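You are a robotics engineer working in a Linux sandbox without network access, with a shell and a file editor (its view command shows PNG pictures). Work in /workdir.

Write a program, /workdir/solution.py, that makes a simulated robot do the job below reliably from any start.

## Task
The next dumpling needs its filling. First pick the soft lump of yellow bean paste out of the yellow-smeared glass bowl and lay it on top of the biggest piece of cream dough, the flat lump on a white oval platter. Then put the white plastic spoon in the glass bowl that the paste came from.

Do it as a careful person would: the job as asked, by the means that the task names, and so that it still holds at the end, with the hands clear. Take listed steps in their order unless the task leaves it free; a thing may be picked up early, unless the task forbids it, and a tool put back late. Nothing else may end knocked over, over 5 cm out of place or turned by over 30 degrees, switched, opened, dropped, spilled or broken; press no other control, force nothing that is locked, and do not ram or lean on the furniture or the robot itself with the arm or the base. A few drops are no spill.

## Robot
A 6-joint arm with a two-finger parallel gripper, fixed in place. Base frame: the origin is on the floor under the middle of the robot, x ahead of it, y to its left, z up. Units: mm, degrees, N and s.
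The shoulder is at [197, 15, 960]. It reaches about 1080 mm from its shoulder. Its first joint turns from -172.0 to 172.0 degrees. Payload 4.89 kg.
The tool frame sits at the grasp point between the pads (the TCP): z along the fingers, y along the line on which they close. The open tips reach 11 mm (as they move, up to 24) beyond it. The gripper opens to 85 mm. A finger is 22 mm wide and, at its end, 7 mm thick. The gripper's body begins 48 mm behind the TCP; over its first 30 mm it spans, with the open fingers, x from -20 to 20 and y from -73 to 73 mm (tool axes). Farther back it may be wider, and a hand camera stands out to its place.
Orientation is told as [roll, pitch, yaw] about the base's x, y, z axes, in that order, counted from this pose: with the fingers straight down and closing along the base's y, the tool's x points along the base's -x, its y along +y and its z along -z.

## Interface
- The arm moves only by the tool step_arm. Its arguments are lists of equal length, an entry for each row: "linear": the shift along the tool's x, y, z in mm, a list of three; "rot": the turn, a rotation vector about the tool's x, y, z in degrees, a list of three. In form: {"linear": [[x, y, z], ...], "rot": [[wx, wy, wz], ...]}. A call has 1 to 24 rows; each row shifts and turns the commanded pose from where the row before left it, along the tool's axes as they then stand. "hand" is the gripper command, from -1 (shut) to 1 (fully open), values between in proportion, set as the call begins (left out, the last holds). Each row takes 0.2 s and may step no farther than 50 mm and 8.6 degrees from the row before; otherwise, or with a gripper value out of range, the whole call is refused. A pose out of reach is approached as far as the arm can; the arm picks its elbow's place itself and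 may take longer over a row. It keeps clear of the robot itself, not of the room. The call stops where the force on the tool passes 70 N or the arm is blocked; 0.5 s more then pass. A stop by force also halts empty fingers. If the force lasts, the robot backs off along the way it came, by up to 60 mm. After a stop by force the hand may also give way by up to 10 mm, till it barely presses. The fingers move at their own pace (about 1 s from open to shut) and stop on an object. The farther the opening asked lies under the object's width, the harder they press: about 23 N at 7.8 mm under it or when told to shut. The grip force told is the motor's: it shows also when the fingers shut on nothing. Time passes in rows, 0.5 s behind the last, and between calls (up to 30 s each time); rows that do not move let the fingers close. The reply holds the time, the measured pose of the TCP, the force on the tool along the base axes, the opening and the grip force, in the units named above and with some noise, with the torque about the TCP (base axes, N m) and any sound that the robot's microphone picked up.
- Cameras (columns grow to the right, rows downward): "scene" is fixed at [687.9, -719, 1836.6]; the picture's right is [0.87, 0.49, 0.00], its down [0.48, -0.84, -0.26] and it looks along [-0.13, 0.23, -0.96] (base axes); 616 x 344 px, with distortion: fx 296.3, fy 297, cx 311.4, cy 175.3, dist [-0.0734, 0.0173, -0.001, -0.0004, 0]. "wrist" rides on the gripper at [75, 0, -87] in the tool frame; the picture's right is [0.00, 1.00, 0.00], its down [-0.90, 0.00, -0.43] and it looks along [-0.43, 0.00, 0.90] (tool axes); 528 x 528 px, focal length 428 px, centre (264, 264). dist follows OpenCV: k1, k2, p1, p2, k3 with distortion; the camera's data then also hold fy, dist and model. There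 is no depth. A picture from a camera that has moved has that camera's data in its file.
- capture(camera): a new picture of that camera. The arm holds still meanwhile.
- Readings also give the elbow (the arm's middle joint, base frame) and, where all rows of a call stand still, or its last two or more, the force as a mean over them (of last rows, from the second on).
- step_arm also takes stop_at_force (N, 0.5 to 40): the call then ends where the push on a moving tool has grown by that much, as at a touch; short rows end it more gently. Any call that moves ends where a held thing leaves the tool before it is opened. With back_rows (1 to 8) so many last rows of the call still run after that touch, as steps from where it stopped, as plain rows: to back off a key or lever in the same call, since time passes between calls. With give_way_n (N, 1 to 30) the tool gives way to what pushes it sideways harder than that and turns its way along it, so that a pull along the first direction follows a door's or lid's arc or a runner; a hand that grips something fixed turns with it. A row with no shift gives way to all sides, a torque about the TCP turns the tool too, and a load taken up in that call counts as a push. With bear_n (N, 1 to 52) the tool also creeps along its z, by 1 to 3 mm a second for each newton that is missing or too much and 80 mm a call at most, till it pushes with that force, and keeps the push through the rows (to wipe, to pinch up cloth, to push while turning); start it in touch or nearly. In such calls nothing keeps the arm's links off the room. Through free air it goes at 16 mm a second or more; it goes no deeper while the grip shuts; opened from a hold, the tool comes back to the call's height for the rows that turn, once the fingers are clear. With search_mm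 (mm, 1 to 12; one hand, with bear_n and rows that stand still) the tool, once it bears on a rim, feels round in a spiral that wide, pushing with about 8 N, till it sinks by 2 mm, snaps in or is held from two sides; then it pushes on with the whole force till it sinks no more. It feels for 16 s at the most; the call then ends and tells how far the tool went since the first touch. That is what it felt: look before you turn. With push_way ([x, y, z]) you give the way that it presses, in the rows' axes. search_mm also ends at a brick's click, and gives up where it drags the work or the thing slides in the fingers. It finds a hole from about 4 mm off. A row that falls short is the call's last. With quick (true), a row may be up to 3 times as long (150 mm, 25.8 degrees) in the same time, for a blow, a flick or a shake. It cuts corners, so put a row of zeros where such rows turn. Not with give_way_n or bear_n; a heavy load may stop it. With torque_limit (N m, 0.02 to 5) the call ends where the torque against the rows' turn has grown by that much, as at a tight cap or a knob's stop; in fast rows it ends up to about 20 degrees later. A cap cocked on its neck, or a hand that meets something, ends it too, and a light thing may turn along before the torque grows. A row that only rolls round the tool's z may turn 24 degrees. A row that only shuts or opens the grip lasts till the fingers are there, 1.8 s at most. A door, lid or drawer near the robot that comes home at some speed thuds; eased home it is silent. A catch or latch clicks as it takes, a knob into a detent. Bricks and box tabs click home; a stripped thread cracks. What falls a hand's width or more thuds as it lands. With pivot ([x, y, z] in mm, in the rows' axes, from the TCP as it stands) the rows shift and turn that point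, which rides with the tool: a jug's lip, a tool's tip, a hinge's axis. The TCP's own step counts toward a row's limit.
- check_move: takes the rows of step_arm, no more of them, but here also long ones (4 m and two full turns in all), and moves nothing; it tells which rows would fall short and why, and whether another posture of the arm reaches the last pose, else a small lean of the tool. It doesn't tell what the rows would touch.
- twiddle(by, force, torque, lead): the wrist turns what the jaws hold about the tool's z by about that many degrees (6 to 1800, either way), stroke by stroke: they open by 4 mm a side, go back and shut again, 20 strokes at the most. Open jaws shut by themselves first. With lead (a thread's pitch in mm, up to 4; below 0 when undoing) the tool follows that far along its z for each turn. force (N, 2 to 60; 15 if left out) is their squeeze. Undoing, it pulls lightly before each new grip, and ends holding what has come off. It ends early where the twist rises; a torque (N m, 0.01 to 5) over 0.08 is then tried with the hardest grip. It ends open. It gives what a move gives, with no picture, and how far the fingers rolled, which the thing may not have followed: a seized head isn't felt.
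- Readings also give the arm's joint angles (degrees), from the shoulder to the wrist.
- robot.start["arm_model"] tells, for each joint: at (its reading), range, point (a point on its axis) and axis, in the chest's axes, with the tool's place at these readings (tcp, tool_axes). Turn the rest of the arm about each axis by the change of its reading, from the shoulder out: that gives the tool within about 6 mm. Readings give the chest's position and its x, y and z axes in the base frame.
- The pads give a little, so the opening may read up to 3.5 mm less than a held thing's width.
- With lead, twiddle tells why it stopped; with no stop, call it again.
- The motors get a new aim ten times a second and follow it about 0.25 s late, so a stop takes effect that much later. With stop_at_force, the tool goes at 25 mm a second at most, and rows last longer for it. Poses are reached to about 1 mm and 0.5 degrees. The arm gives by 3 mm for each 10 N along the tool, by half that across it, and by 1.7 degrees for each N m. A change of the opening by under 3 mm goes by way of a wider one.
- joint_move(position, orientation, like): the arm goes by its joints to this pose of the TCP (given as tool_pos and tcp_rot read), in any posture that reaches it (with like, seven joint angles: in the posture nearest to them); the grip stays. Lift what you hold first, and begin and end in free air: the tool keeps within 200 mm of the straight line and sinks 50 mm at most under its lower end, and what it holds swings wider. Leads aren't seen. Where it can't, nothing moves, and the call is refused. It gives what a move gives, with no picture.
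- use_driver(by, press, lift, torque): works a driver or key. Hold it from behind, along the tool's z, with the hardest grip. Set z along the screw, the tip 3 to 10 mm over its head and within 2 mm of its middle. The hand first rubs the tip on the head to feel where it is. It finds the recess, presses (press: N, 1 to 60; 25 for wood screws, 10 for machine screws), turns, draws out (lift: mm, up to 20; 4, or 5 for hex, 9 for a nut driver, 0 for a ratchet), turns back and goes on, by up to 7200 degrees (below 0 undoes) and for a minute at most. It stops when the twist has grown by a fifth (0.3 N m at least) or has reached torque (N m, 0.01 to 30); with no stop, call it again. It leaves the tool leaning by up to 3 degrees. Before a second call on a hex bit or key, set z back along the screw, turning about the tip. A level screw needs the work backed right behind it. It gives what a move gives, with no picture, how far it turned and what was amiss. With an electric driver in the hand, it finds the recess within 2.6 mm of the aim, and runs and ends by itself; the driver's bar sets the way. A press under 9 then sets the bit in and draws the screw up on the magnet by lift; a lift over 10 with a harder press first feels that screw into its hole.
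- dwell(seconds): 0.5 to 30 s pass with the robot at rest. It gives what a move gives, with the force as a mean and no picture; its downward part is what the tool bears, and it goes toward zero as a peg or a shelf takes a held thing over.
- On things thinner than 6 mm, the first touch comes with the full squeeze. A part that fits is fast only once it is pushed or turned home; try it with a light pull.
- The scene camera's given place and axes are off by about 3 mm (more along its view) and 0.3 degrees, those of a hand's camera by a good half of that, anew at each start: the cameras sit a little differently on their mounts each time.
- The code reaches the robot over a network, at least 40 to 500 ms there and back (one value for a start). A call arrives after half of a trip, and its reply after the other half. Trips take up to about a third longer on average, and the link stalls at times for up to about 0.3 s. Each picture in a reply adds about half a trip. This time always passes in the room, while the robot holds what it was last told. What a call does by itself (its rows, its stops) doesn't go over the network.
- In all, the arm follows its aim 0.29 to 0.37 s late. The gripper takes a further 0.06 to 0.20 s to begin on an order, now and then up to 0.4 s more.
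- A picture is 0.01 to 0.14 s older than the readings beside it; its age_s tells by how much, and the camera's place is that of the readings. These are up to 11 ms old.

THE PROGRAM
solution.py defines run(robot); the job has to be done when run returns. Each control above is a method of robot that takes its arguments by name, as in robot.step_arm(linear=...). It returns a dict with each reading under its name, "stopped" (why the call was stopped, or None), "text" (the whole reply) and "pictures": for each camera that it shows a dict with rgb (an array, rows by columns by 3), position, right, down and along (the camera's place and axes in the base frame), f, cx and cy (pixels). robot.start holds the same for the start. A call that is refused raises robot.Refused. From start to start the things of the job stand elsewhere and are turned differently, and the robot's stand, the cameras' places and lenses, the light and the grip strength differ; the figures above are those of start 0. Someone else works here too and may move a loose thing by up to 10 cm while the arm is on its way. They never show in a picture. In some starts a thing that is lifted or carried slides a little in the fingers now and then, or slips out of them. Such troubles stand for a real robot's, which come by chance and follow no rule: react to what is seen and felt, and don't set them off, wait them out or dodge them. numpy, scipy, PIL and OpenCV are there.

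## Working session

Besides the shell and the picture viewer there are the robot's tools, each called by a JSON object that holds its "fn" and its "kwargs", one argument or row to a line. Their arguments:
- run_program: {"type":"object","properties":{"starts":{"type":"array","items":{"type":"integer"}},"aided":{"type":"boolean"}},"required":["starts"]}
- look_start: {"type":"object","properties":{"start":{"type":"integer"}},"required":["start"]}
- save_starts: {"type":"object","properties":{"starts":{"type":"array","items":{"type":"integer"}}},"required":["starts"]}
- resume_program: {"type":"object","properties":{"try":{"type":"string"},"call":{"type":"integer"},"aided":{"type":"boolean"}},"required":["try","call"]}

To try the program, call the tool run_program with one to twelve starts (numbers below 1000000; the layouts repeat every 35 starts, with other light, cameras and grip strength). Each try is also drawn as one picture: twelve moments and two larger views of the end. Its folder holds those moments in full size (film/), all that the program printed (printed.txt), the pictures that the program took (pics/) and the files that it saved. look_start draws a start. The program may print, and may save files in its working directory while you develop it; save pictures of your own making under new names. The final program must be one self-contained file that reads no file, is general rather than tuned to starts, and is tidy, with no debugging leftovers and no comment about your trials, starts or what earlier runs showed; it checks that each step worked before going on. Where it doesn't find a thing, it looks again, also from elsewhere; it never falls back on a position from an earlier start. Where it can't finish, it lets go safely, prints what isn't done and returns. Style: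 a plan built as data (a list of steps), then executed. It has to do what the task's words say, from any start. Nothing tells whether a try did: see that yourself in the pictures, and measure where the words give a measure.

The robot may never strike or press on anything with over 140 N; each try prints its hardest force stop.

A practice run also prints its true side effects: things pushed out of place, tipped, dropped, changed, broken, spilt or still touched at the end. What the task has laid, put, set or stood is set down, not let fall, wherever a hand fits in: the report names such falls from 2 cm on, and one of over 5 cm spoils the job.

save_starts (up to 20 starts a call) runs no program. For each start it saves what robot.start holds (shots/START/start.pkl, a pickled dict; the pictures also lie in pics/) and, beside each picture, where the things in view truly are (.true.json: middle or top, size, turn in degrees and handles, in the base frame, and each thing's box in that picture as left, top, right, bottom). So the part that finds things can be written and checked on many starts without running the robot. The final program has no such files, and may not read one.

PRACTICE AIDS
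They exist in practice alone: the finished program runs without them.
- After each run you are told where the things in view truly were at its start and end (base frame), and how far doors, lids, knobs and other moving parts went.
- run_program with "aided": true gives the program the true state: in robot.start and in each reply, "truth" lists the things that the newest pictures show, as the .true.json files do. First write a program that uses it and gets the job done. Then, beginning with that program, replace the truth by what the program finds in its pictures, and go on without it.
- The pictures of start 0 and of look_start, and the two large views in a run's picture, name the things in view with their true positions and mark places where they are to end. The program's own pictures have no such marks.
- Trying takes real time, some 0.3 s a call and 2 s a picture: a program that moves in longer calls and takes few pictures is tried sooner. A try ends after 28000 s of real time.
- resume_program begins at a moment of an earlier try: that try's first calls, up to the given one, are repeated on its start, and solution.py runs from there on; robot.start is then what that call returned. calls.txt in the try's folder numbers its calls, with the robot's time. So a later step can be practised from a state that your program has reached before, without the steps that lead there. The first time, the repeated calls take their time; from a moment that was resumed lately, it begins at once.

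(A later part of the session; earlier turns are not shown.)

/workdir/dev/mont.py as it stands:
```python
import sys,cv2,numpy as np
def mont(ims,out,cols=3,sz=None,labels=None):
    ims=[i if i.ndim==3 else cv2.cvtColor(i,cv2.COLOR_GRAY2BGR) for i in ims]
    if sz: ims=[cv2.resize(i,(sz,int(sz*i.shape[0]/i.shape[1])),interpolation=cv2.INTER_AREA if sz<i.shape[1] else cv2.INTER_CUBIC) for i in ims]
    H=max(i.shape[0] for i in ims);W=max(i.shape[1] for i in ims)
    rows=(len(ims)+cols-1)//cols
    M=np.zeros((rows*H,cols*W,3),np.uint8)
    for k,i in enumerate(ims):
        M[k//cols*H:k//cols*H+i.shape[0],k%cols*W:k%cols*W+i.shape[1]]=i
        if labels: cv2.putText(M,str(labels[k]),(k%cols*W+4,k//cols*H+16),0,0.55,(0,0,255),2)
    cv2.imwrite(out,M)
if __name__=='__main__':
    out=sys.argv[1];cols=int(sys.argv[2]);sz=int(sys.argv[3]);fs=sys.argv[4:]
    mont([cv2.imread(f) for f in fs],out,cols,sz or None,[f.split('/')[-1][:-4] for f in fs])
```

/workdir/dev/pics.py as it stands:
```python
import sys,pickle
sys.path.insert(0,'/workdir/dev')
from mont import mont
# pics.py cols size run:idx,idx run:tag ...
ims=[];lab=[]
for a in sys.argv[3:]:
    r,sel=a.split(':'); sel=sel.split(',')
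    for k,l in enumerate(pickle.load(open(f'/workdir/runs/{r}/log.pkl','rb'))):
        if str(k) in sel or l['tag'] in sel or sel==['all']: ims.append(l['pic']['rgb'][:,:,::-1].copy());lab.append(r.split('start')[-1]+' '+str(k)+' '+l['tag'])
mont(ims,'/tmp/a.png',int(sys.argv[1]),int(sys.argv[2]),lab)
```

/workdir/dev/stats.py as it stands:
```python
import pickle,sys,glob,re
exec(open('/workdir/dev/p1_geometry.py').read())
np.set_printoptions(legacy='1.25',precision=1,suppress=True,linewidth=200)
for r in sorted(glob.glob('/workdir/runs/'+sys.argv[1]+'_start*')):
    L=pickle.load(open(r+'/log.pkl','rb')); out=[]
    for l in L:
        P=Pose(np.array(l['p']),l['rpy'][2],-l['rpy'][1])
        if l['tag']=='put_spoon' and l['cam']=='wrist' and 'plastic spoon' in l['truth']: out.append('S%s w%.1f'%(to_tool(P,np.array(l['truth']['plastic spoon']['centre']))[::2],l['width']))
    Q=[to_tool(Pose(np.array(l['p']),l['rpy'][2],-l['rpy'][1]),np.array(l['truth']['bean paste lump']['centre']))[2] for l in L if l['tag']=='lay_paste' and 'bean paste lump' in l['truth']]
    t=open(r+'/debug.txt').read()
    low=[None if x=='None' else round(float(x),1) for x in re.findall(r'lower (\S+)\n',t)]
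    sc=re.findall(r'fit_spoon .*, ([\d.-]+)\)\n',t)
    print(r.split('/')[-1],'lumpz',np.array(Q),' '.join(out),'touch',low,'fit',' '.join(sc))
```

```bash
cd /workdir; sed -n '/DROP spoon/,$p' runs/045_start33/debug.txt | grep -v "find_rims\|spot ('paste" | cut -c1-200 | head -48
```

```text
PRINT DROP spoon 0.07 [ 783.5 -314.2  925.3]
PRINT put spoon: forced
PRINT put spoon: the spoon is not in the hand
75 t=140.3 grip_spoon/rise/move/send 4 {} [776.7, -313.9, 946.0] [0.1, -19.0, -1.3] w 0.1 34.7 F [-0.2, 0.6, 0.3]  
76 t=142.6 grip_spoon/locate/look/move/send 7 {} [775.1, -308.1, 1013.4] [-0.4, 5.0, -23.4] w 0.1 34.2 F [0.1, 0.1, 0.1]  
77 PIC 22 wrist grip_spoon/locate/look/view_of
      TRUE plastic spoon [787.0, -322.0, 811.0] 168.0 5
       fit_spoon (1, (array([ 787.8, -320.7,  816.2]), -12.9, 0.0), 0.98)
       spot ('spoon', array([ 783.5, -314.2,  819.9]), 120, '->', (array([ 787.8, -320.7,  816.2]), -12.9, 0.0))
78 t=145.3 grip_spoon/second_look/look/move/send 4 {} [808.4, -251.4, 1011.0] [-0.4, 5.0, -23.4] w 0.1 34.0 F [0.7, -0.1, 0.3]  
79 PIC 23 wrist grip_spoon/second_look/look/view_of
       fit_spoon (2, (array([ 788. , -320.9,  814.7]), -13.1, -0.7), 0.98)
80 PIC 24 scene grip_spoon/view_of
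       choose (-1.0, (array([ 784.8, -320.2,  830.4]), -13.1, 5.3), 28, None, 'counter', 799.9)
81 t=150.8 grip_spoon/hover/set_opening 1 {'hand': -0.34} [808.4, -251.5, 1011.2] [-0.4, 5.0, -23.9] w 27.9 0.0 F [0.7, -0.1, -0.1]  
82 t=152.7 grip_spoon/hover/move/send 5 {} [775.0, -317.6, 945.0] [-0.3, -5.3, -12.9] w 27.9 0.1 F [-0.3, -0.8, 0.0]  
83 t=156.1 grip_spoon/hover/feel/send 13 {'stop_at_force': 4.0} [780.3, -318.7, 890.5] [-0.3, -5.2, -12.9] w 27.9 0.1 F [-0.5, -0.1, -0.3]  
84 PIC 25 wrist grip_spoon/hover/view_of
       fit_spoon (1, (array([ 787.6, -320.1,  814.6]), -12.7, -0.4), 0.96)
85 t=160.0 grip_spoon/lower/feel/send 13 {'stop_at_force': 3.5} [784.0, -318.8, 840.1] [-0.3, -5.2, -12.9] w 27.9 0.1 F [-0.3, -0.3, 0.5]  
86 t=161.7 grip_spoon/lower/feel/send 13 {'stop_at_force': 2.5} [784.0, -319.1, 835.8] [-0.4, -5.3, -12.9] w 27.9 0.0 F [-0.5, 1.1, 0.9] stopped in row 6: the force on the tool changed by as much as w
       lower 5.519762541569889
87 t=163.1 grip_spoon/move/send 3 {} [783.9, -319.1, 836.7] [0.3, -5.5, -13.0] w 27.9 0.0 F [0.4, 0.3, 0.0]  
88 t=164.8 grip_spoon/set_opening 1 {'hand': -1.0} [783.8, -319.2, 837.2] [0.3, -5.5, -13.0] w 11.1 44.3 F [-0.8, 0.1, 0.9]  
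89 t=165.7 lift_spoon/move/send 5 {} [783.1, -319.0, 836.7] [0.4, -5.4, -13.0] w 0.0 35.4 F [-0.1, 0.5, -0.6] stopped in row 2: the force on the tool passed its limit at 70 N (the readings are from af
PRINT lift spoon: the arm was stopped (stopped in row 2: the force on the tool passed its limit at 70 N (the readings are from after the stop); the commanded pose is now the measured one)
PRINT lift spoon: the spoon is not in the hand
90 t=168.2 grip_spoon/rise/move/send 8 {} [774.1, -317.2, 946.6] [-0.1, -5.4, -12.9] w 0.0 35.0 F [0.1, 0.2, 0.1]  
91 t=170.0 grip_spoon/locate/look/move/send 5 {} [775.3, -315.8, 1018.5] [-0.2, 5.0, -23.8] w 0.0 35.4 F [0.8, 0.1, 0.4]  
92 PIC 26 wrist grip_spoon/locate/look/view_of
      TRUE plastic spoon [787.0, -305.0, 810.0] 158.0 4
       fit_spoon (1, (array([ 786.6, -304.5,  818. ]), -22.9, 1.5), 0.98)
       spot ('spoon', array([ 783.1, -319. ,  819.9]), 120, '->', (array([ 786.6, -304.5,  818. ]), -22.9, 1.5))
93 t=173.1 grip_spoon/second_look/look/move/send 5 {} [805.0, -235.8, 1017.3] [-0.2, 5.1, -22.9] w 0.0 34.7 F [0.5, 0.6, 0.1]  
94 PIC 27 wrist grip_spoon/second_look/look/view_of
       fit_spoon (2, (array([ 787.2, -304.5,  814.8]), -22.7, -1.4), 0.98)
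95 PIC 28 scene grip_spoon/view_of
       choose (-1.0, (array([ 784.3, -303.3,  830.5]), -22.7, 4.6), 28, None, 'counter', 799.9)
96 t=177.3 grip_spoon/hover/set_opening 1 {'hand': -0.34} [804.9, -236.0, 1017.3] [-0.2, 5.1, -22.9] w 27.8 0.0 F [0.4, 0.3, -0.2]  
97 t=179.2 grip_spoon/hover/move/send 5 {} [776.8, -301.0, 947.5] [0.1, -4.6, -22.6] w 27.8 0.1 F [-0.1, 0.3, -0.3]  
98 t=182.6 grip_spoon/hover/feel/send 13 {'stop_at_force': 4.0} [780.8, -301.9, 892.8] [0.1, -4.6, -22.6] w 27.8 0.1 F [1.3, 0.1, 0.1]  
99 PIC 29 wrist grip_spoon/hover/view_of
       fit_spoon (1, (array([ 787.1, -303.9,  814.4]), -22.5, -1.3), 0.97)
100 t=186.4 grip_spoon/lower/feel/send 13 {'stop_at_force': 3.5} [783.9, -303.7, 843.8] [0.1, -4.6, -22.6] w 27.8 0.0 F [-0.7, 0.3, -0.3]  
101 t=188.6 grip_spoon/lower/feel/send 13 {'stop_at_force': 2.5} [784.9, -303.7, 834.0] [0.0, -4.6, -22.6] w 27.8 0.0 F [0.2, 0.5, 0.9] stopped in row 8: the force on the tool changed by as much as wa
       lower 3.9226433684801805
102 t=190.0 grip_spoon/move/send 3 {} [784.6, -303.8, 835.0] [0.1, -4.6, -22.6] w 27.8 0.1 F [-0.1, 0.0, 1.3]  
103 t=191.7 grip_spoon/set_opening 1 {'hand': -1.0} [784.6, -303.8, 835.1] [0.1, -4.6, -22.6] w 11.2 43.9 F [-0.2, -0.2, 0.9]  
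```

```bash
cd /workdir; sed -n '/DROP spoon/,$p' runs/045_start20/debug.txt | grep -v "find_rims\|spot (\|look/move" | cut -c1-200 | head -150
```

```text
PRINT DROP spoon 0.78 [ 704.2 -561.7  936.5]
PRINT put spoon: forced
PRINT put spoon: the spoon is not in the hand
79 t=148.2 grip_spoon/rise/move/send 3 {} [704.3, -561.6, 944.9] [0.0, -3.2, -36.0] w 0.1 34.8 F [0.2, -0.2, 0.3]  
81 PIC 19 wrist grip_spoon/locate/look/view_of
      TRUE plastic spoon [696.0, -563.0, 802.0] 126.0 6
       fit_spoon (1, (array([ 648.1, -553.8,  808.3]), -151.6, 30.3), 0.47)
83 PIC 20 wrist grip_spoon/locate/search/look/view_of
       fit_spoon (1, (array([ 648.1, -554.3,  806.3]), -151.4, 29.9), 0.47)
84 PIC 21 scene grip_spoon/locate/search/view_of
       fit_spoon (1, (array([ 699.6, -555.5,  819.1]), -43.4, 20.7), 0.71)
86 PIC 22 wrist grip_spoon/locate/look/view_of
       fit_spoon (1, (array([ 645.3, -556.3,  804.9]), -146.9, 23.0), 0.46)
88 PIC 23 wrist grip_spoon/locate/search/look/view_of
       fit_spoon (1, (array([ 645.3, -557.3,  803.9]), -147.5, 23.2), 0.48)
89 PIC 24 scene grip_spoon/locate/search/view_of
       fit_spoon (1, (array([ 506.9, -787. ,  824.1]), -141.8, -6.3), 0.74)
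91 PIC 25 wrist grip_spoon/locate/search/look/view_of
       fit_spoon (1, (array([1036.8, -467.5,  838.5]), 177.9, 29.7), 0.48)
92 PIC 26 scene grip_spoon/locate/search/view_of
       fit_spoon (1, (array([ 508.9, -687. ,  824.4]), -134.0, 5.0), 0.58)
94 PIC 27 wrist grip_spoon/locate/look/view_of
       fit_spoon (1, (array([ 618.8, -586.4,  817. ]), -97.7, 15.4), 0.51)
96 PIC 28 wrist grip_spoon/locate/search/look/view_of
       fit_spoon (1, (array([ 652.5, -698.7,  821.1]), 132.7, 11.2), 0.53)
97 PIC 29 scene grip_spoon/locate/search/view_of
       fit_spoon (1, (array([ 389.6, -949.1,  824. ]), 59.2, 8.8), 0.71)
99 PIC 30 wrist grip_spoon/locate/search/look/view_of
       fit_spoon (1, (array([ 652. , -506. ,  824.2]), 132.0, 21.9), 0.49)
100 PIC 31 scene grip_spoon/locate/search/view_of
       fit_spoon (1, (array([ 561.6, -925.6,  817.4]), -107.4, -17.1), 0.86)
102 PIC 32 wrist grip_spoon/locate/look/view_of
       fit_spoon (1, (array([  544. , -1027.3,   817.9]), -167.0, 2.9), 0.33)
104 PIC 33 wrist grip_spoon/locate/search/look/view_of
       fit_spoon (1, (array([ 598. , -975.3,  822.9]), 71.2, 12.1), 0.38)
105 PIC 34 scene grip_spoon/locate/search/view_of
       fit_spoon (1, (array([ 440.6, -987.2,  812.5]), 46.7, 21.8), 0.8)
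PRINT grip spoon: the spoon cannot be seen clearly
107 PIC 35 wrist grip_spoon/locate/look/view_of
       fit_spoon (1, (array([  346.1, -1028.6,   810.4]), 49.6, -9.1), 0.62)
109 PIC 36 wrist grip_spoon/locate/look/view_of
       fit_spoon (1, (array([  347.1, -1029. ,   810.9]), 50.4, -7.2), 0.66)
111 PIC 37 wrist grip_spoon/second_look/look/view_of
       fit_spoon (2, (array([  346.5, -1026.4,   813.6]), 49.4, -7.9), 0.61)
112 PIC 38 scene grip_spoon/view_of
       choose (22.5, (array([ 376.3, -975.1,  826.5]), 280.0, 35.0), 0.0, None, 'counter', 799.9)
113 t=197.8 grip_spoon/slide_spoon/hover/set_opening 1 {'hand': -1.0} [251.1, -945.8, 977.1] [0.2, -25.0, -74.4] w 0.1 35.7 F [-0.2, -1.6, -0.2]  
114 t=199.8 grip_spoon/slide_spoon/hover/move/send 6 {} [362.9, -901.8, 947.5] [-0.2, -34.9, -80.1] w 0.1 35.3 F [-0.6, 0.0, -0.3]  
115 t=204.3 grip_spoon/slide_spoon/hover/feel/send 19 {'stop_at_force': 4.0} [371.0, -948.0, 881.7] [-0.2, -34.9, -80.1] w 0.1 35.4 F [0.3, 0.5, 0.1]  
116 PIC 39 wrist grip_spoon/slide_spoon/hover/view_of
117 t=207.9 grip_spoon/slide_spoon/lower/feel/send 13 {'stop_at_force': 3.0} [376.2, -975.4, 840.8] [-0.2, -34.9, -80.1] w 0.1 35.7 F [-0.8, -0.1, -0.5]  
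118 t=209.9 grip_spoon/slide_spoon/lower/feel/send 15 {'stop_at_force': 2.0} [375.7, -975.3, 834.4] [-0.2, -34.8, -80.1] w 0.1 34.2 F [-0.2, 0.3, 0.2] stopped in row 7: the force on the tool changed b
       lower 7.883564760467493
119 t=213.7 grip_spoon/slide_spoon/move/send 14 {'bear_n': 3.0} [323.3, -996.1, 825.6] [-0.2, -34.9, -80.1] w 0.1 35.1 F [0.8, -0.2, 2.1]  
PRINT grip spoon: the arm fell short of its aim
120 t=216.4 grip_spoon/rise/move/send 10 {} [307.9, -913.3, 943.8] [0.4, -34.8, -79.9] w 0.1 35.4 F [0.2, -0.4, 0.2]  
122 PIC 40 wrist grip_spoon/locate/look/view_of
       fit_spoon (1, (array([  331.3, -1034.7,   811.3]), 45.8, -6.7), 0.62)
124 PIC 41 wrist grip_spoon/locate/look/view_of
       fit_spoon (1, (array([  331.3, -1035.4,   809.6]), 45.3, -7.2), 0.6)
126 PIC 42 wrist grip_spoon/second_look/look/view_of
       fit_spoon (2, (array([  329.5, -1030.4,   815.2]), 47.4, -4.7), 0.54)
PRINT grip spoon: the two views of the spoon disagree
128 PIC 43 wrist grip_spoon/locate/look/view_of
       fit_spoon (1, (array([  332.1, -1036.5,   807.9]), 44.4, -8.2), 0.61)
130 PIC 44 wrist grip_spoon/second_look/look/view_of
       fit_spoon (2, (array([  330.1, -1030.8,   814.4]), 45.8, -6.7), 0.54)
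PRINT grip spoon: the two views of the spoon disagree
132 PIC 45 wrist grip_spoon/locate/look/view_of
       fit_spoon (1, (array([  331.4, -1034.6,   809.9]), 44.8, -7.8), 0.61)
134 PIC 46 wrist grip_spoon/second_look/look/view_of
       fit_spoon (2, (array([  329.4, -1029.4,   815.8]), 46.5, -5.7), 0.57)
135 PIC 47 scene grip_spoon/view_of
       choose (22.5, (array([ 361.2, -979.7,  830.7]), 280.0, 35.0), 0.0, None, 'counter', 799.9)
136 t=237.8 grip_spoon/slide_spoon/hover/set_opening 1 {'hand': -1.0} [236.1, -949.5, 972.5] [0.4, -25.0, -75.4] w 0.1 35.3 F [-0.1, -0.3, -0.4]  
137 t=239.8 grip_spoon/slide_spoon/hover/move/send 6 {} [347.5, -908.2, 944.0] [0.5, -34.9, -79.9] w 0.1 35.6 F [-0.3, 0.8, -0.7]  
138 t=244.1 grip_spoon/slide_spoon/hover/feel/send 18 {'stop_at_force': 4.0} [355.1, -951.8, 882.2] [0.5, -34.9, -79.9] w 0.1 35.4 F [-0.5, 0.2, -0.6]  
139 PIC 48 wrist grip_spoon/slide_spoon/hover/view_of
140 t=247.7 grip_spoon/slide_spoon/lower/feel/send 13 {'stop_at_force': 3.0} [361.0, -979.0, 842.1] [0.5, -34.9, -79.9] w 0.1 35.7 F [0.7, 0.2, -0.5]  
141 t=249.9 grip_spoon/slide_spoon/lower/feel/send 15 {'stop_at_force': 2.0} [360.8, -978.9, 833.2] [0.5, -34.9, -79.9] w 0.1 35.8 F [-0.4, 0.1, 1.7] stopped in row 8: the force on the tool changed by
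       lower 2.5237882838542873
142 t=253.6 grip_spoon/slide_spoon/move/send 14 {'bear_n': 3.0} [309.4, -998.3, 825.6] [0.1, -35.2, -80.1] w 0.1 35.3 F [1.2, 1.0, 4.0]  
PRINT grip spoon: the spoon lay too near a dish to be gripped
143 t=256.3 grip_spoon/rise/move/send 10 {} [293.7, -915.9, 945.2] [-0.1, -35.1, -80.1] w 0.1 36.0 F [-0.1, 0.7, -0.1]  
145 PIC 49 wrist grip_spoon/locate/look/view_of
       fit_spoon (1, (array([  329.1, -1031. ,   816. ]), 46.9, -5.5), 0.62)
147 PIC 50 wrist grip_spoon/locate/look/view_of
       fit_spoon (1, (array([  329.8, -1033.4,   812.5]), 46.8, -5.7), 0.64)
149 PIC 51 wrist grip_spoon/second_look/look/view_of
       fit_spoon (2, (array([  328.9, -1031.4,   815.3]), 48.0, -4.0), 0.55)
150 PIC 52 scene grip_spoon/view_of
       choose (22.5, (array([ 359.9, -980.6,  831.6]), 280.0, 35.0), 0.0, None, 'counter', 799.9)
151 t=267.9 grip_spoon/slide_spoon/hover/set_opening 1 {'hand': -1.0} [235.7, -948.8, 976.7] [-0.1, -24.8, -75.4] w 0.1 35.4 F [0.7, 0.2, 0.4]  
152 t=269.9 grip_spoon/slide_spoon/hover/move/send 6 {} [347.3, -910.5, 945.6] [0.0, -34.9, -79.7] w 0.1 35.4 F [0.0, 0.4, 0.0]  
153 t=274.2 grip_spoon/slide_spoon/hover/feel/send 18 {'stop_at_force': 4.0} [354.1, -953.4, 883.3] [0.0, -34.9, -79.7] w 0.1 35.6 F [0.3, 0.1, 0.1]  
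154 PIC 53 wrist grip_spoon/slide_spoon/hover/view_of
155 t=277.8 grip_spoon/slide_spoon/lower/feel/send 13 {'stop_at_force': 3.0} [359.1, -981.5, 841.8] [0.0, -34.9, -79.7] w 0.1 35.8 F [0.1, 0.2, -0.7]  
156 t=280.0 grip_spoon/slide_spoon/lower/feel/send 15 {'stop_at_force': 2.0} [359.3, -981.3, 833.5] [0.1, -34.9, -79.7] w 0.1 35.3 F [-1.0, 0.8, 0.1] stopped in row 8: the force on the tool changed by
       lower 1.8628828109060578
157 t=283.6 grip_spoon/slide_spoon/move/send 14 {'bear_n': 3.0} [307.1, -1001.7, 825.7] [0.1, -35.0, -79.8] w 0.1 35.8 F [1.1, 0.5, 2.9]  
PRINT grip spoon: the spoon lay too near a dish to be gripped
158 t=286.4 grip_spoon/rise/move/send 10 {} [293.5, -919.1, 944.4] [-0.5, -35.1, -79.9] w 0.1 35.9 F [-0.2, 0.0, -0.4]  
160 PIC 54 wrist grip_spoon/locate/look/view_of
       fit_spoon (1, (array([  328.5, -1032.5,   815.5]), 47.3, -5.0), 0.61)
162 PIC 55 wrist grip_spoon/locate/look/view_of
       fit_spoon (1, (array([  329.3, -1033.9,   812.8]), 46.4, -6.0), 0.65)
164 PIC 56 wrist grip_spoon/second_look/look/view_of
       fit_spoon (2, (array([  328.1, -1032.3,   815.4]), 47.3, -4.4), 0.54)
PRINT grip spoon: the two views of the spoon disagree
166 PIC 57 wrist grip_spoon/locate/look/view_of
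       fit_spoon (1, (array([  330.2, -1036. ,   811.4]), 46.1, -6.6), 0.62)
168 PIC 58 wrist grip_spoon/second_look/look/view_of
       fit_spoon (2, (array([  328.8, -1033.6,   814.4]), 46.1, -5.8), 0.57)
169 PIC 59 scene grip_spoon/view_of
       choose (22.5, (array([ 360.8, -984.1,  829.2]), 280.0, 35.0), 0.0, None, 'counter', 799.9)
170 t=302.9 grip_spoon/slide_spoon/hover/set_opening 1 {'hand': -1.0} [234.1, -948.3, 975.9] [-0.4, -24.8, -75.5] w 0.1 35.3 F [0.0, -0.3, 0.2]  
171 t=304.8 grip_spoon/slide_spoon/hover/move/send 6 {} [348.4, -912.1, 946.1] [-0.2, -34.9, -80.2] w 0.1 35.6 F [0.1, -0.3, 1.2]  
172 t=309.1 grip_spoon/slide_spoon/hover/feel/send 18 {'stop_at_force': 4.0} [356.0, -956.3, 880.7] [-0.2, -34.9, -80.2] w 0.1 35.2 F [0.6, -0.3, 0.0]  
173 PIC 60 wrist grip_spoon/slide_spoon/hover/view_of
174 t=312.7 grip_spoon/slide_spoon/lower/feel/send 13 {'stop_at_force': 3.0} [360.4, -984.2, 840.3] [-0.2, -34.9, -80.2] w 0.1 35.0 F [-0.7, -0.4, -0.7]  
175 t=314.5 grip_spoon/slide_spoon/lower/feel/send 15 {'stop_at_force': 2.0} [360.9, -983.7, 834.1] [-0.2, -34.9, -80.2] w 0.1 35.3 F [-0.1, 0.2, 0.1] stopped in row 6: the force on the tool changed b
       lower 4.907040488622329
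176 t=318.3 grip_spoon/slide_spoon/move/send 14 {'bear_n': 3.0} [309.0, -1003.8, 825.8] [-0.2, -34.9, -80.2] w 0.1 35.0 F [0.0, 0.9, 3.0]  
PRINT grip spoon: the arm fell short of its aim
177 t=321.0 leave_safely/rise/move/send 10 {} [293.8, -920.6, 944.3] [-0.2, -34.9, -80.2] w 0.1 35.2 F [0.3, 0.0, 0.4]  
PRINT Not done: grip the spoon; lift it; put it in the paste bowl; see that it lies there; see that the paste has stayed on the dough
```

```bash
cd /workdir; grep -h "grip_spoon/set_opening 1 {'hand': -1.0}\|pick_spoon/set_opening 1 {'hand': -1.0}" -A2 runs/02[4-6]*/debug.txt runs/04*/debug.txt | grep -o " w [0-9.]* [0-9.]*\|^--" | tr '\n' ' ' | sed 's/--/\n/g' | head -60 | pr -3 -t -w 150; python3 dev/pics.py 3 600 045_start20:19,20,21,22,27,28
```

```text
 w 9.8 29.5  w 9.8 29.7	 w 9.8 30.2		    w 10.3 39.8	 w 10.3 40.2  w 10.3 39.6	      w 11.7 26.9  w 11.7 26.8	w 11.7 26.7
  w 10.1 30.5  w 10.1 30.5  w 10.1 31.1		    w 9.9 35.3	w 9.9 35.9  w 9.9 35.5		      w 11.1 38.0  w 11.1 37.6	w 11.1 38.0
  w 10.6 37.8  w 10.6 37.5  w 9.9 37.8		    w 10.3 39.7	 w 10.3 39.6  w 10.3 39.3	      w 11.2 26.9  w 11.2 26.7	w 11.2 26.8
  w 11.0 40.8  w 11.0 40.2  w 11.0 41.1		    w 10.5 30.5	 w 10.5 30.4  w 10.5 31.4	      w 8.6 27.1  w 8.6 27.0  w 8.6 26.8
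  w 10.4 36.5  w 10.4 36.8  w 10.4 36.2		    w 10.2 27.7	 w 10.2 27.8  w 10.2 27.7	      w 11.1 20.3  w 11.1 20.8	w 11.1 20.7
  w 9.7 28.5  w 9.5 29.4  w 9.5 28.1		    w 10.9 43.7	 w 10.9 44.4  w 10.9 43.7	      w 11.6 20.8  w 11.6 20.8	w 11.6 21.5
  w 10.0 43.8  w 10.0 43.9  w 10.0 44.0		    w 11.0 27.1	 w 11.0 26.8  w 11.0 26.9	      w 11.7 43.9  w 11.7 43.7	w 11.7 44.3
  w 9.8 22.0  w 9.8 21.6  w 9.8 22.0		    w 10.1 27.0	 w 10.1 27.2  w 10.1 26.3	      w 11.5 37.4  w 11.5 37.7	w 11.5 38.2
  w 10.2 30.9  w 10.2 29.9  w 10.2 30.6		    w 11.1 28.9	 w 11.1 28.8  w 11.1 28.9	      w 10.9 38.1  w 10.9 37.6	w 0.1 30.8
  w 10.0 21.5  w 10.0 22.3  w 9.1 21.9		    w 10.5 28.8	 w 10.5 28.8  w 10.5 28.5	      w 11.5 37.7  w 11.5 37.9	w 11.5 37.7
  w 10.3 40.6  w 10.3 41.0  w 9.5 41.0		    w 11.7 27.0	 w 11.7 26.9  w 11.7 26.9	      w 10.9 43.7  w 10.9 43.9	w 10.9 44.1
  w 10.1 28.9  w 10.1 28.9  w 10.1 28.4		    w 3.2 22.2	w 28.3 0.3  w 28.3 0.0		      w 11.0 44.4  w 11.0 43.4	w 11.0 44.0
  w 10.0 22.2  w 10.0 22.0  w 10.0 21.2		    w 3.2 22.0	w 27.5 0.0  w 27.7 0.1		      w 11.1 44.3  w 0.0 35.4
  w 10.5 34.8  w 10.5 34.6  w 10.5 34.4		    w 3.2 22.6	w 28.2 0.1  w 28.2 0.1		      w 11.2 43.9  w 11.2 43.6	w 11.2 44.2
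  w 9.9 37.7  w 9.9 37.6  w 9.9 38.1		    w 4.9 23.6	w 0.0 22.2
```

View /tmp/a.png

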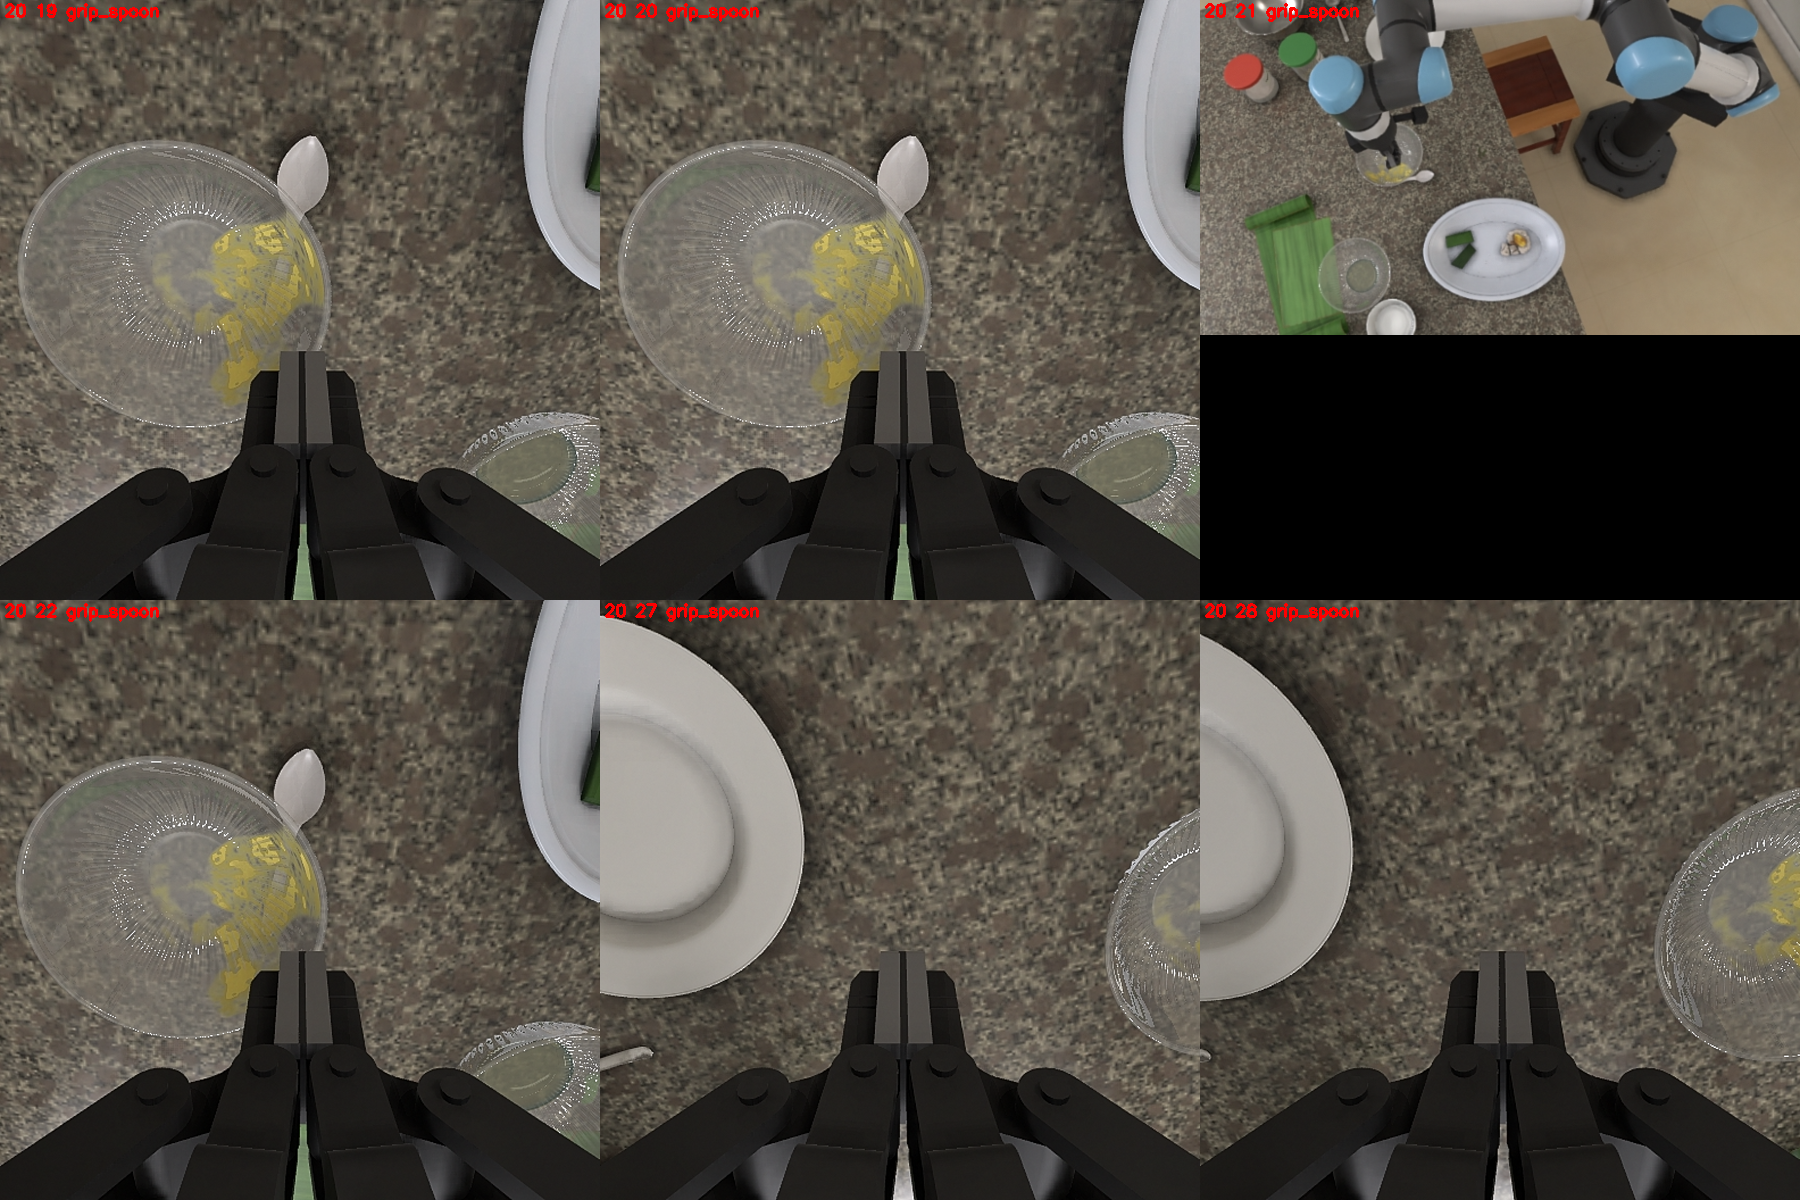

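```bash
cd /workdir; for r in 025_start1 026_start6 027_start25 040_start25; do echo $r; grep -n -A8 "def spoon_grips" runs/$r/solution.py | tail -4;  grep -A14 "def spoon_grips" runs/$r/solution.py | tail -7; done; python3 dev/stats.py "02[56]" 2>&1 | cut -c1-200;  python3 dev/stats.py "04[045]" 2>&1 | cut -c1-260; sed -n '/DROP spoon/,$p' runs/045_start10/debug.txt | grep -v "find_rims\|spot (\|look/move" | cut -c1-200 | head -70
```

```text
025_start1
859-            Pose(bowl + 12 * direction(outward), outward, tilt))), 28)
860-        point = spoon_points(spoon, [[SPOON_GRIP, 0, 2]])[0]
861-        for flip, lean in product((1, -1), range(-20, 21, 2)):
862-            pose = Pose(point, spoon.heading + 90 - 90 * flip, flip * spoon.tilt + lean)
            pose = Pose(point, spoon.heading + 90 - 90 * flip, flip * spoon.tilt + lean)
            cost = abs(flip * SPOON_REST_TILT + lean - needed)
            yield self.pick_option(cost, backed(pose, tip_reach(SPOON_OPENING) - 10), SPOON_OPENING)

    def check_spoon_held(self):
        if self.arm.opening < 3:
            self.taken = None
026_start6
877-            Pose(bowl + 12 * direction(outward), outward, tilt))), 28)
878-        point = spoon_points(spoon, [[SPOON_GRIP, 0, 2]])[0]
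879-        for flip, lean in product((1, -1), range(-20, 21, 2)):
880-            pose = Pose(point, spoon.heading + 90 - 90 * flip, flip * spoon.tilt + lean)
            pose = Pose(point, spoon.heading + 90 - 90 * flip, flip * spoon.tilt + lean)
            cost = abs(flip * SPOON_REST_TILT + lean - needed)
            yield self.pick_option(cost, backed(pose, tip_reach(SPOON_OPENING) - 10), SPOON_OPENING)

    def check_spoon_held(self):
        if self.arm.opening < 3:
            self.taken = None
027_start25
908-            Pose(bowl + 12 * direction(outward), outward, tilt))), 28)
909-        point = spoon_points(spoon, [SPOON_GRIP])[0]
910-        for flip, lean in product((1, -1), range(-20, 21, 2)):
911-            pose = Pose(point, spoon.heading + 90 - 90 * flip, flip * spoon.tilt + lean)
            pose = Pose(point, spoon.heading + 90 - 90 * flip, flip * spoon.tilt + lean)
            cost = abs(flip * SPOON_REST_TILT + lean - needed)
            yield self.pick_option(cost, backed(pose, tip_reach(SPOON_OPENING) - 10), SPOON_OPENING)

    def note_spoon_grip(self, spoon):
        self.grip = to_tool(self.arm.pose, spoon_points(spoon, [[0, 0, 0], [50, 0, 0]])) * [1, 0, 1]

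040_start25
913-            Pose(bowl + 12 * direction(outward), outward, tilt))), 28)
914-        for along, opening, flip, lean in product((-2, 16, 34, 52), (28, 19), (1, -1),
915-                                                  range(-20, 21, 2)):
916-            point = spoon_points(spoon, [[along, 0, 2]])[0]
            point = spoon_points(spoon, [[along, 0, 2]])[0]
            pose = Pose(point, spoon.heading + 90 - 90 * flip, flip * spoon.tilt + lean)
            cost = abs(flip * SPOON_REST_TILT + lean - needed) + along + 2 * (28 - opening)
            yield self.pick_option(cost, backed(pose, tip_reach(opening) - 10), opening)

    def note_spoon_grip(self, spoon):
        self.grip = to_tool(self.arm.pose, spoon_points(spoon, [[0, 0, 0], [50, 0, 0]])) * [1, 0, 1]
025_start1 lumpz [20.6 20.5 20. ] S[ 6.5 20.8] w10.1 touch [1.8, None, 3.2, 4.0] fit 0.92 0.94 0.94 0.94 0.84 0.9
Traceback (most recent call last):
  File "/workdir/dev/stats.py", line 5, in <module>
    L=pickle.load(open(r+'/log.pkl','rb')); out=[]
                  ~~~~^^^^^^^^^^^^^^^^^^^
FileNotFoundError: [Errno 2] No such file or directory: '/workdir/runs/025_start10/log.pkl'
040_start20 lumpz [23.9 76.3 57.9 24.8 25.1 25.7] S[ 36.9 136.6] w0.0 touch [-3.3, 2.5, None, 1.2] fit 0.89 0.96 0.94 0.94 0.87 1.0 1.0 1.0 1.0 1.0 1.0 1.0 1.0 1.0 1.0 1.0 1.0 1.0 1.0 1.0 1.0
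040_start25 lumpz [19.9 74.2 68.8 18.5 19.2 18.6] S[124.9 107.3] w0.0 S[54.2 18.8] w10.1 touch [0.6, -3.7, None, -2.1, 9.0, 7.0] fit 0.85 0.96 0.93 0.93 0.44 0.45 1.0 0.97 0.79 0.97 0.79 0.97 0.78 0.95 0.79 0.96 0.78 1.0 0.69 0.83
040_start28 lumpz [95.7 19.9]  touch [-3.0, -4.1] fit 0.88
040_start29 lumpz [20.5 65.8 61.8 17.  16.6 16.9] S[204.9 105.5] w0.0 S[ 4.9 22.6] w10.5 touch [-2.5, -7.0, None, -4.4, -0.6, 2.7] fit 0.86 0.95 0.93 0.94 0.32 0.31 0.96 0.99 0.99 0.99 0.64 0.91
040_start30 lumpz [20.3 72.3 70.3 89.1 89.3 23.5 23.5 23.5] S[195.6 125. ] w0.0 S[-2.4 23.3] w11.7 touch [-1.4, 0.1, 2.9, 1.6, None, -4.9, 4.1, 3.8, 4.1, 3.9, 0.4, 5.8] fit 0.92 0.95 0.93 0.95 0.31 0.31 0.95 0.98 0.97 0.99 0.98 0.97 0.99 0.98 0.97 0.98 0.97 0.
040_start33 lumpz [20.  72.  68.1 15.6 16.  16.2 90.8 90.  89.4 90.  89.8]  touch [-1.1, -5.2, None, 6.8, 7.7, 6.8, 7.3, 5.7] fit 0.91
044_start10 lumpz [23.2 75.9 83.8 90.3 21.9 21.8 21.4] S[ 20.1 139.2] w0.0 touch [0.9, 2.5, 1.4, None, -0.3] fit 0.91 0.94 0.94 0.92 0.99 0.99 0.99 1.0 0.99 1.0 0.99 1.0 0.99 1.0 1.0 1.0 0.99 1.0 0.99 1.0 0.99
044_start25 lumpz [ 22.4  70.2  71.1  21.9  22.4  22.7  26.2  66.7 184.  185.3  62.4] S[118.9 107.8] w0.0 S[16.  22.5] w8.6 touch [1.0, 2.4, None, 0.4, None, -1.7, 0.9, 5.4] fit 0.85 0.72 0.71 0.96 0.4 0.43 1.0 1.0 0.98 0.99 0.7 0.88
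044_start28 lumpz [20.8 75.7 76.3 22.8 22.8 23. ] S[116.  128.7] w0.0 S[-4.6 22.2] w11.6 touch [-2.7, -6.2, None, -4.8, -2.2, 5.1] fit 0.88 0.93 0.91 0.92 0.43 0.4 1.0 0.99 0.98 0.99 0.43 0.76
044_start33 lumpz [20.9 76.6 71.3 20.2 20.3 21.1] S[275.5  63.2] w0.2 touch [-0.9, -0.4, None, -5.3] fit 0.91 0.94 0.93 0.92 0.36 0.36 0.89 0.68 0.62 0.68 0.6 0.67 0.61 0.68 0.63 0.68 0.62 0.69 0.63 0.72 0.62 0.68 0.61
045_start10 lumpz [24.2 92.2 90.6 95.4 22.8 23.4 23.1] S[-2.1 25.6] w11.5 touch [0.5, 6.3, 2.6, 3.8, None, -0.9, -3.6, 8.9, 2.2, 0.5] fit 0.91 0.93 0.94 0.92 0.99 0.99 0.97 0.98 0.98 0.98 0.98 0.99 0.99 0.7 0.94
045_start20 lumpz [22.6 85.6 20.7 21.3 21.3]  touch [-2.4, -2.0, None, -0.7, 7.9, 2.5, 1.9, 4.9] fit 0.89 0.96 0.95 0.95 0.47 0.47 0.71 0.46 0.48 0.74 0.48 0.58 0.51 0.53 0.71 0.49 0.86 0.33 0.38 0.8 0.62 0.66 0.61 0.62 0.6 0.54 0.61 0.54 0.61 0.57 0.62 0.64 0
045_start33 lumpz [20.7 88.7 72.  69.2 21.5 21.6 21.8] S[ 1.9 25.1] w11.0 touch [-1.9, -2.2, None, -3.4, 5.5, 3.9, 1.4] fit 0.91 0.95 0.94 0.93 0.98 0.98 0.96 0.98 0.98 0.97 0.79 0.88
PRINT DROP spoon 0.66 [ 652.8 -444.7  935.4]
PRINT put spoon: forced
PRINT put spoon: the spoon is not in the hand
119 t=205.4 grip_spoon/rise/move/send 3 {} [651.8, -444.6, 943.8] [-0.2, -0.8, -28.8] w 0.0 28.9 F [-0.6, -0.3, -0.3]  
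121 PIC 29 wrist grip_spoon/locate/look/view_of
      TRUE plastic spoon [659.0, -449.0, 802.0] 114.0 6
       fit_spoon (1, (array([ 655.4, -446.7,  813. ]), -65.4, -4.8), 0.99)
123 PIC 30 wrist grip_spoon/second_look/look/view_of
       fit_spoon (2, (array([ 656.9, -447. ,  807.1]), -65.5, -2.9), 0.99)
124 PIC 31 scene grip_spoon/view_of
       choose (-4.0, (array([ 640.4, -410.6,  833.4]), 0.0, 0.0), 0.0, None, 'counter', 800.1)
125 t=217.9 grip_spoon/slide_spoon/hover/set_opening 1 {'hand': -1.0} [691.4, -385.9, 1005.8] [0.0, 4.9, -37.1] w 0.0 29.4 F [-0.5, -0.2, -1.5]  
126 t=220.3 grip_spoon/slide_spoon/hover/move/send 8 {} [638.3, -411.3, 945.9] [0.3, 0.2, 0.0] w 0.0 28.6 F [0.6, 0.0, 1.0]  
127 t=223.4 grip_spoon/slide_spoon/hover/feel/send 12 {'stop_at_force': 4.0} [635.8, -410.3, 897.8] [0.3, 0.2, 0.0] w 0.0 28.6 F [0.5, 0.2, 0.0]  
128 PIC 32 wrist grip_spoon/slide_spoon/hover/view_of
129 t=226.9 grip_spoon/slide_spoon/lower/feel/send 13 {'stop_at_force': 3.0} [640.9, -411.6, 845.4] [-0.2, -0.3, 0.0] w 0.0 29.4 F [0.6, -0.4, -1.0]  
130 t=229.8 grip_spoon/slide_spoon/lower/feel/send 15 {'stop_at_force': 2.0} [641.7, -410.2, 829.8] [-0.1, -0.3, 0.0] w 0.0 27.8 F [-0.2, 0.1, 0.4] stopped in row 11: the force on the tool changed by 
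       lower -3.557225714530091
131 t=233.3 grip_spoon/slide_spoon/move/send 13 {'bear_n': 3.0} [594.5, -382.6, 823.8] [-0.2, -0.2, 0.0] w 0.0 28.6 F [-0.5, 0.9, 3.8]  
PRINT grip spoon: the spoon lay too near a dish to be gripped
132 t=235.8 grip_spoon/rise/move/send 9 {} [594.0, -382.2, 942.9] [-0.2, -0.3, 0.0] w 0.0 29.0 F [0.4, 0.4, 0.6]  
134 PIC 33 wrist grip_spoon/locate/look/view_of
      TRUE plastic spoon [632.0, -447.0, 802.0] 94.0 6
       fit_spoon (1, (array([ 630.3, -444.7,  805. ]), -86.5, -2.2), 0.97)
136 PIC 34 wrist grip_spoon/locate/look/view_of
       fit_spoon (1, (array([ 630.2, -445.1,  803.5]), -86.7, -1.1), 0.98)
138 PIC 35 wrist grip_spoon/second_look/look/view_of
       fit_spoon (2, (array([ 630.3, -445.7,  802.5]), -86.7, -0.6), 0.98)
139 PIC 36 scene grip_spoon/view_of
       choose (17.0, (array([ 630. , -439.2,  817.5]), -86.7, 19.4), 28, None, 'counter', 800.1)
140 t=248.5 grip_spoon/hover/set_opening 1 {'hand': -0.34} [666.0, -383.6, 998.5] [0.1, 5.3, -37.8] w 28.0 0.1 F [-0.5, 0.3, 0.4]  
141 t=251.2 grip_spoon/hover/move/send 10 {} [627.9, -397.8, 945.1] [0.0, -19.2, -86.8] w 28.0 0.1 F [0.2, 0.2, -0.6]  
142 t=255.4 grip_spoon/hover/feel/send 17 {'stop_at_force': 4.0} [628.0, -422.6, 874.1] [0.0, -19.2, -86.7] w 28.0 0.0 F [0.0, 0.4, -0.1]  
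143 PIC 37 wrist grip_spoon/hover/view_of
       fit_spoon (1, (array([ 630.8, -446.9,  802.1]), -86.8, -2.3), 0.98)
144 t=259.1 grip_spoon/lower/feel/send 13 {'stop_at_force': 3.5} [630.0, -440.3, 829.1] [0.0, -19.2, -86.7] w 28.0 0.1 F [1.4, 0.4, 0.0]  
145 t=260.4 grip_spoon/lower/feel/send 13 {'stop_at_force': 2.5} [629.6, -441.1, 825.9] [0.0, -19.2, -86.7] w 28.0 0.1 F [-0.2, -0.6, 0.7] stopped in row 4: the force on the tool changed by as much as
       lower 8.865770769909886
146 t=261.7 grip_spoon/move/send 3 {} [630.4, -439.8, 828.1] [0.0, -19.2, -86.7] w 28.0 0.0 F [-0.3, 0.7, -0.1]  
147 t=263.3 grip_spoon/set_opening 1 {'hand': -1.0} [630.4, -439.8, 828.1] [0.0, -19.2, -86.7] w 10.9 38.1 F [-0.1, -0.9, 0.3]  
148 t=265.0 lift_spoon/move/send 5 {} [629.8, -443.3, 842.7] [0.0, -19.2, -86.7] w 10.9 37.6 F [0.0, -0.1, 0.7]  
149 t=267.1 lift_spoon/rise/move/send 7 {} [628.9, -416.2, 919.5] [0.0, -19.2, -86.7] w 0.1 30.8 F [-0.1, -0.6, 0.3] stopped in row 7: the held thing left the tool; the commanded pose is now the measu
PRINT lift spoon: the arm was stopped (stopped in row 7: the held thing left the tool; the commanded pose is now the measured one)
PRINT lift spoon: the spoon is not in the hand
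150 t=268.6 grip_spoon/rise/move/send 4 {} [629.0, -405.7, 946.8] [0.0, -19.2, -86.7] w 0.1 31.1 F [-0.3, 0.3, -0.5]  
152 PIC 38 wrist grip_spoon/locate/look/view_of
      TRUE plastic spoon [634.0, -432.0, 802.0] 96.0 6
       fit_spoon (1, (array([ 629.5, -429.8,  814.4]), -83.8, -5.2), 0.98)
154 PIC 39 wrist grip_spoon/second_look/look/view_of
       fit_spoon (2, (array([ 631.2, -430.2,  808. ]), -84.0, -3.1), 0.99)
155 PIC 40 scene grip_spoon/view_of
       choose (11.0, (array([ 630.7, -425.7,  823.6]), -84.0, 10.9), 28, None, 'counter', 800.1)
156 t=279.1 grip_spoon/hover/set_opening 1 {'hand': -0.34} [663.8, -366.5, 1012.0] [-0.1, 4.9, -36.9] w 27.9 0.1 F [0.0, -0.4, 0.7]  
157 t=281.8 grip_spoon/hover/move/send 10 {} [628.1, -404.7, 945.2] [-0.2, -10.9, -83.9] w 27.9 0.1 F [-0.3, -0.2, 0.0]  
158 t=285.6 grip_spoon/hover/feel/send 15 {'stop_at_force': 4.0} [630.6, -416.0, 884.6] [-0.2, -10.9, -83.9] w 27.9 0.0 F [1.3, 0.4, 0.8]  
159 PIC 41 wrist grip_spoon/hover/view_of
       fit_spoon (1, (array([ 632. , -429.6,  807.8]), -84.0, -4.3), 0.99)
160 t=289.2 grip_spoon/lower/feel/send 13 {'stop_at_force': 3.5} [632.3, -424.6, 833.9] [-0.2, -10.9, -83.9] w 27.9 0.0 F [-0.5, -0.7, -0.1]  
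161 t=291.3 grip_spoon/lower/feel/send 13 {'stop_at_force': 2.5} [631.9, -425.6, 825.5] [-0.2, -10.8, -83.9] w 27.9 0.1 F [0.5, 0.4, 0.4] stopped in row 7: the force on the tool changed by as much as 
       lower 2.1722857681115784
162 t=292.6 grip_spoon/move/send 3 {} [633.0, -425.6, 827.4] [0.3, -10.9, -84.0] w 27.9 0.0 F [0.0, -0.2, 0.3]  
163 t=294.2 grip_spoon/set_opening 1 {'hand': -1.0} [633.0, -425.6, 827.4] [0.3, -10.9, -84.0] w 11.5 37.7 F [0.2, -0.2, 0.4]  
164 t=295.9 lift_spoon/move/send 5 {} [632.2, -428.8, 842.1] [0.3, -10.9, -84.0] w 11.5 37.9 F [0.4, 0.6, 0.3]  
165 t=297.9 lift_spoon/rise/move/send 6 {} [629.7, -413.7, 920.1] [0.3, -10.9, -84.0] w 11.5 37.7 F [-0.9, 0.1, -0.3]  
167 PIC 42 wrist put_spoon/locate/look/view_of
      TRUE plastic spoon [586.0, -553.0, 914.0] 133.0 22
       fit_spoon (1, (array([ 588.1, -556.4,  907.5]), -45.7, -17.2), 0.7)
       choose (13.3, (array([ 569.2, -531.7,  858.4]), -46.2, 24.0), 22.0, None, 'counter', 800.1)
168 t=303.0 put_spoon/move/send 7 {} [567.7, -530.4, 917.8] [0.2, -24.0, -46.5] w 11.5 38.1 F [0.1, -0.6, 0.4]  
169 t=306.1 put_spoon/lower/feel/send 12 {'stop_at_force': 2.5} [567.7, -531.7, 870.2] [0.2, -23.9, -46.5] w 11.5 37.9 F [-1.1, -1.2, 0.0]  
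```

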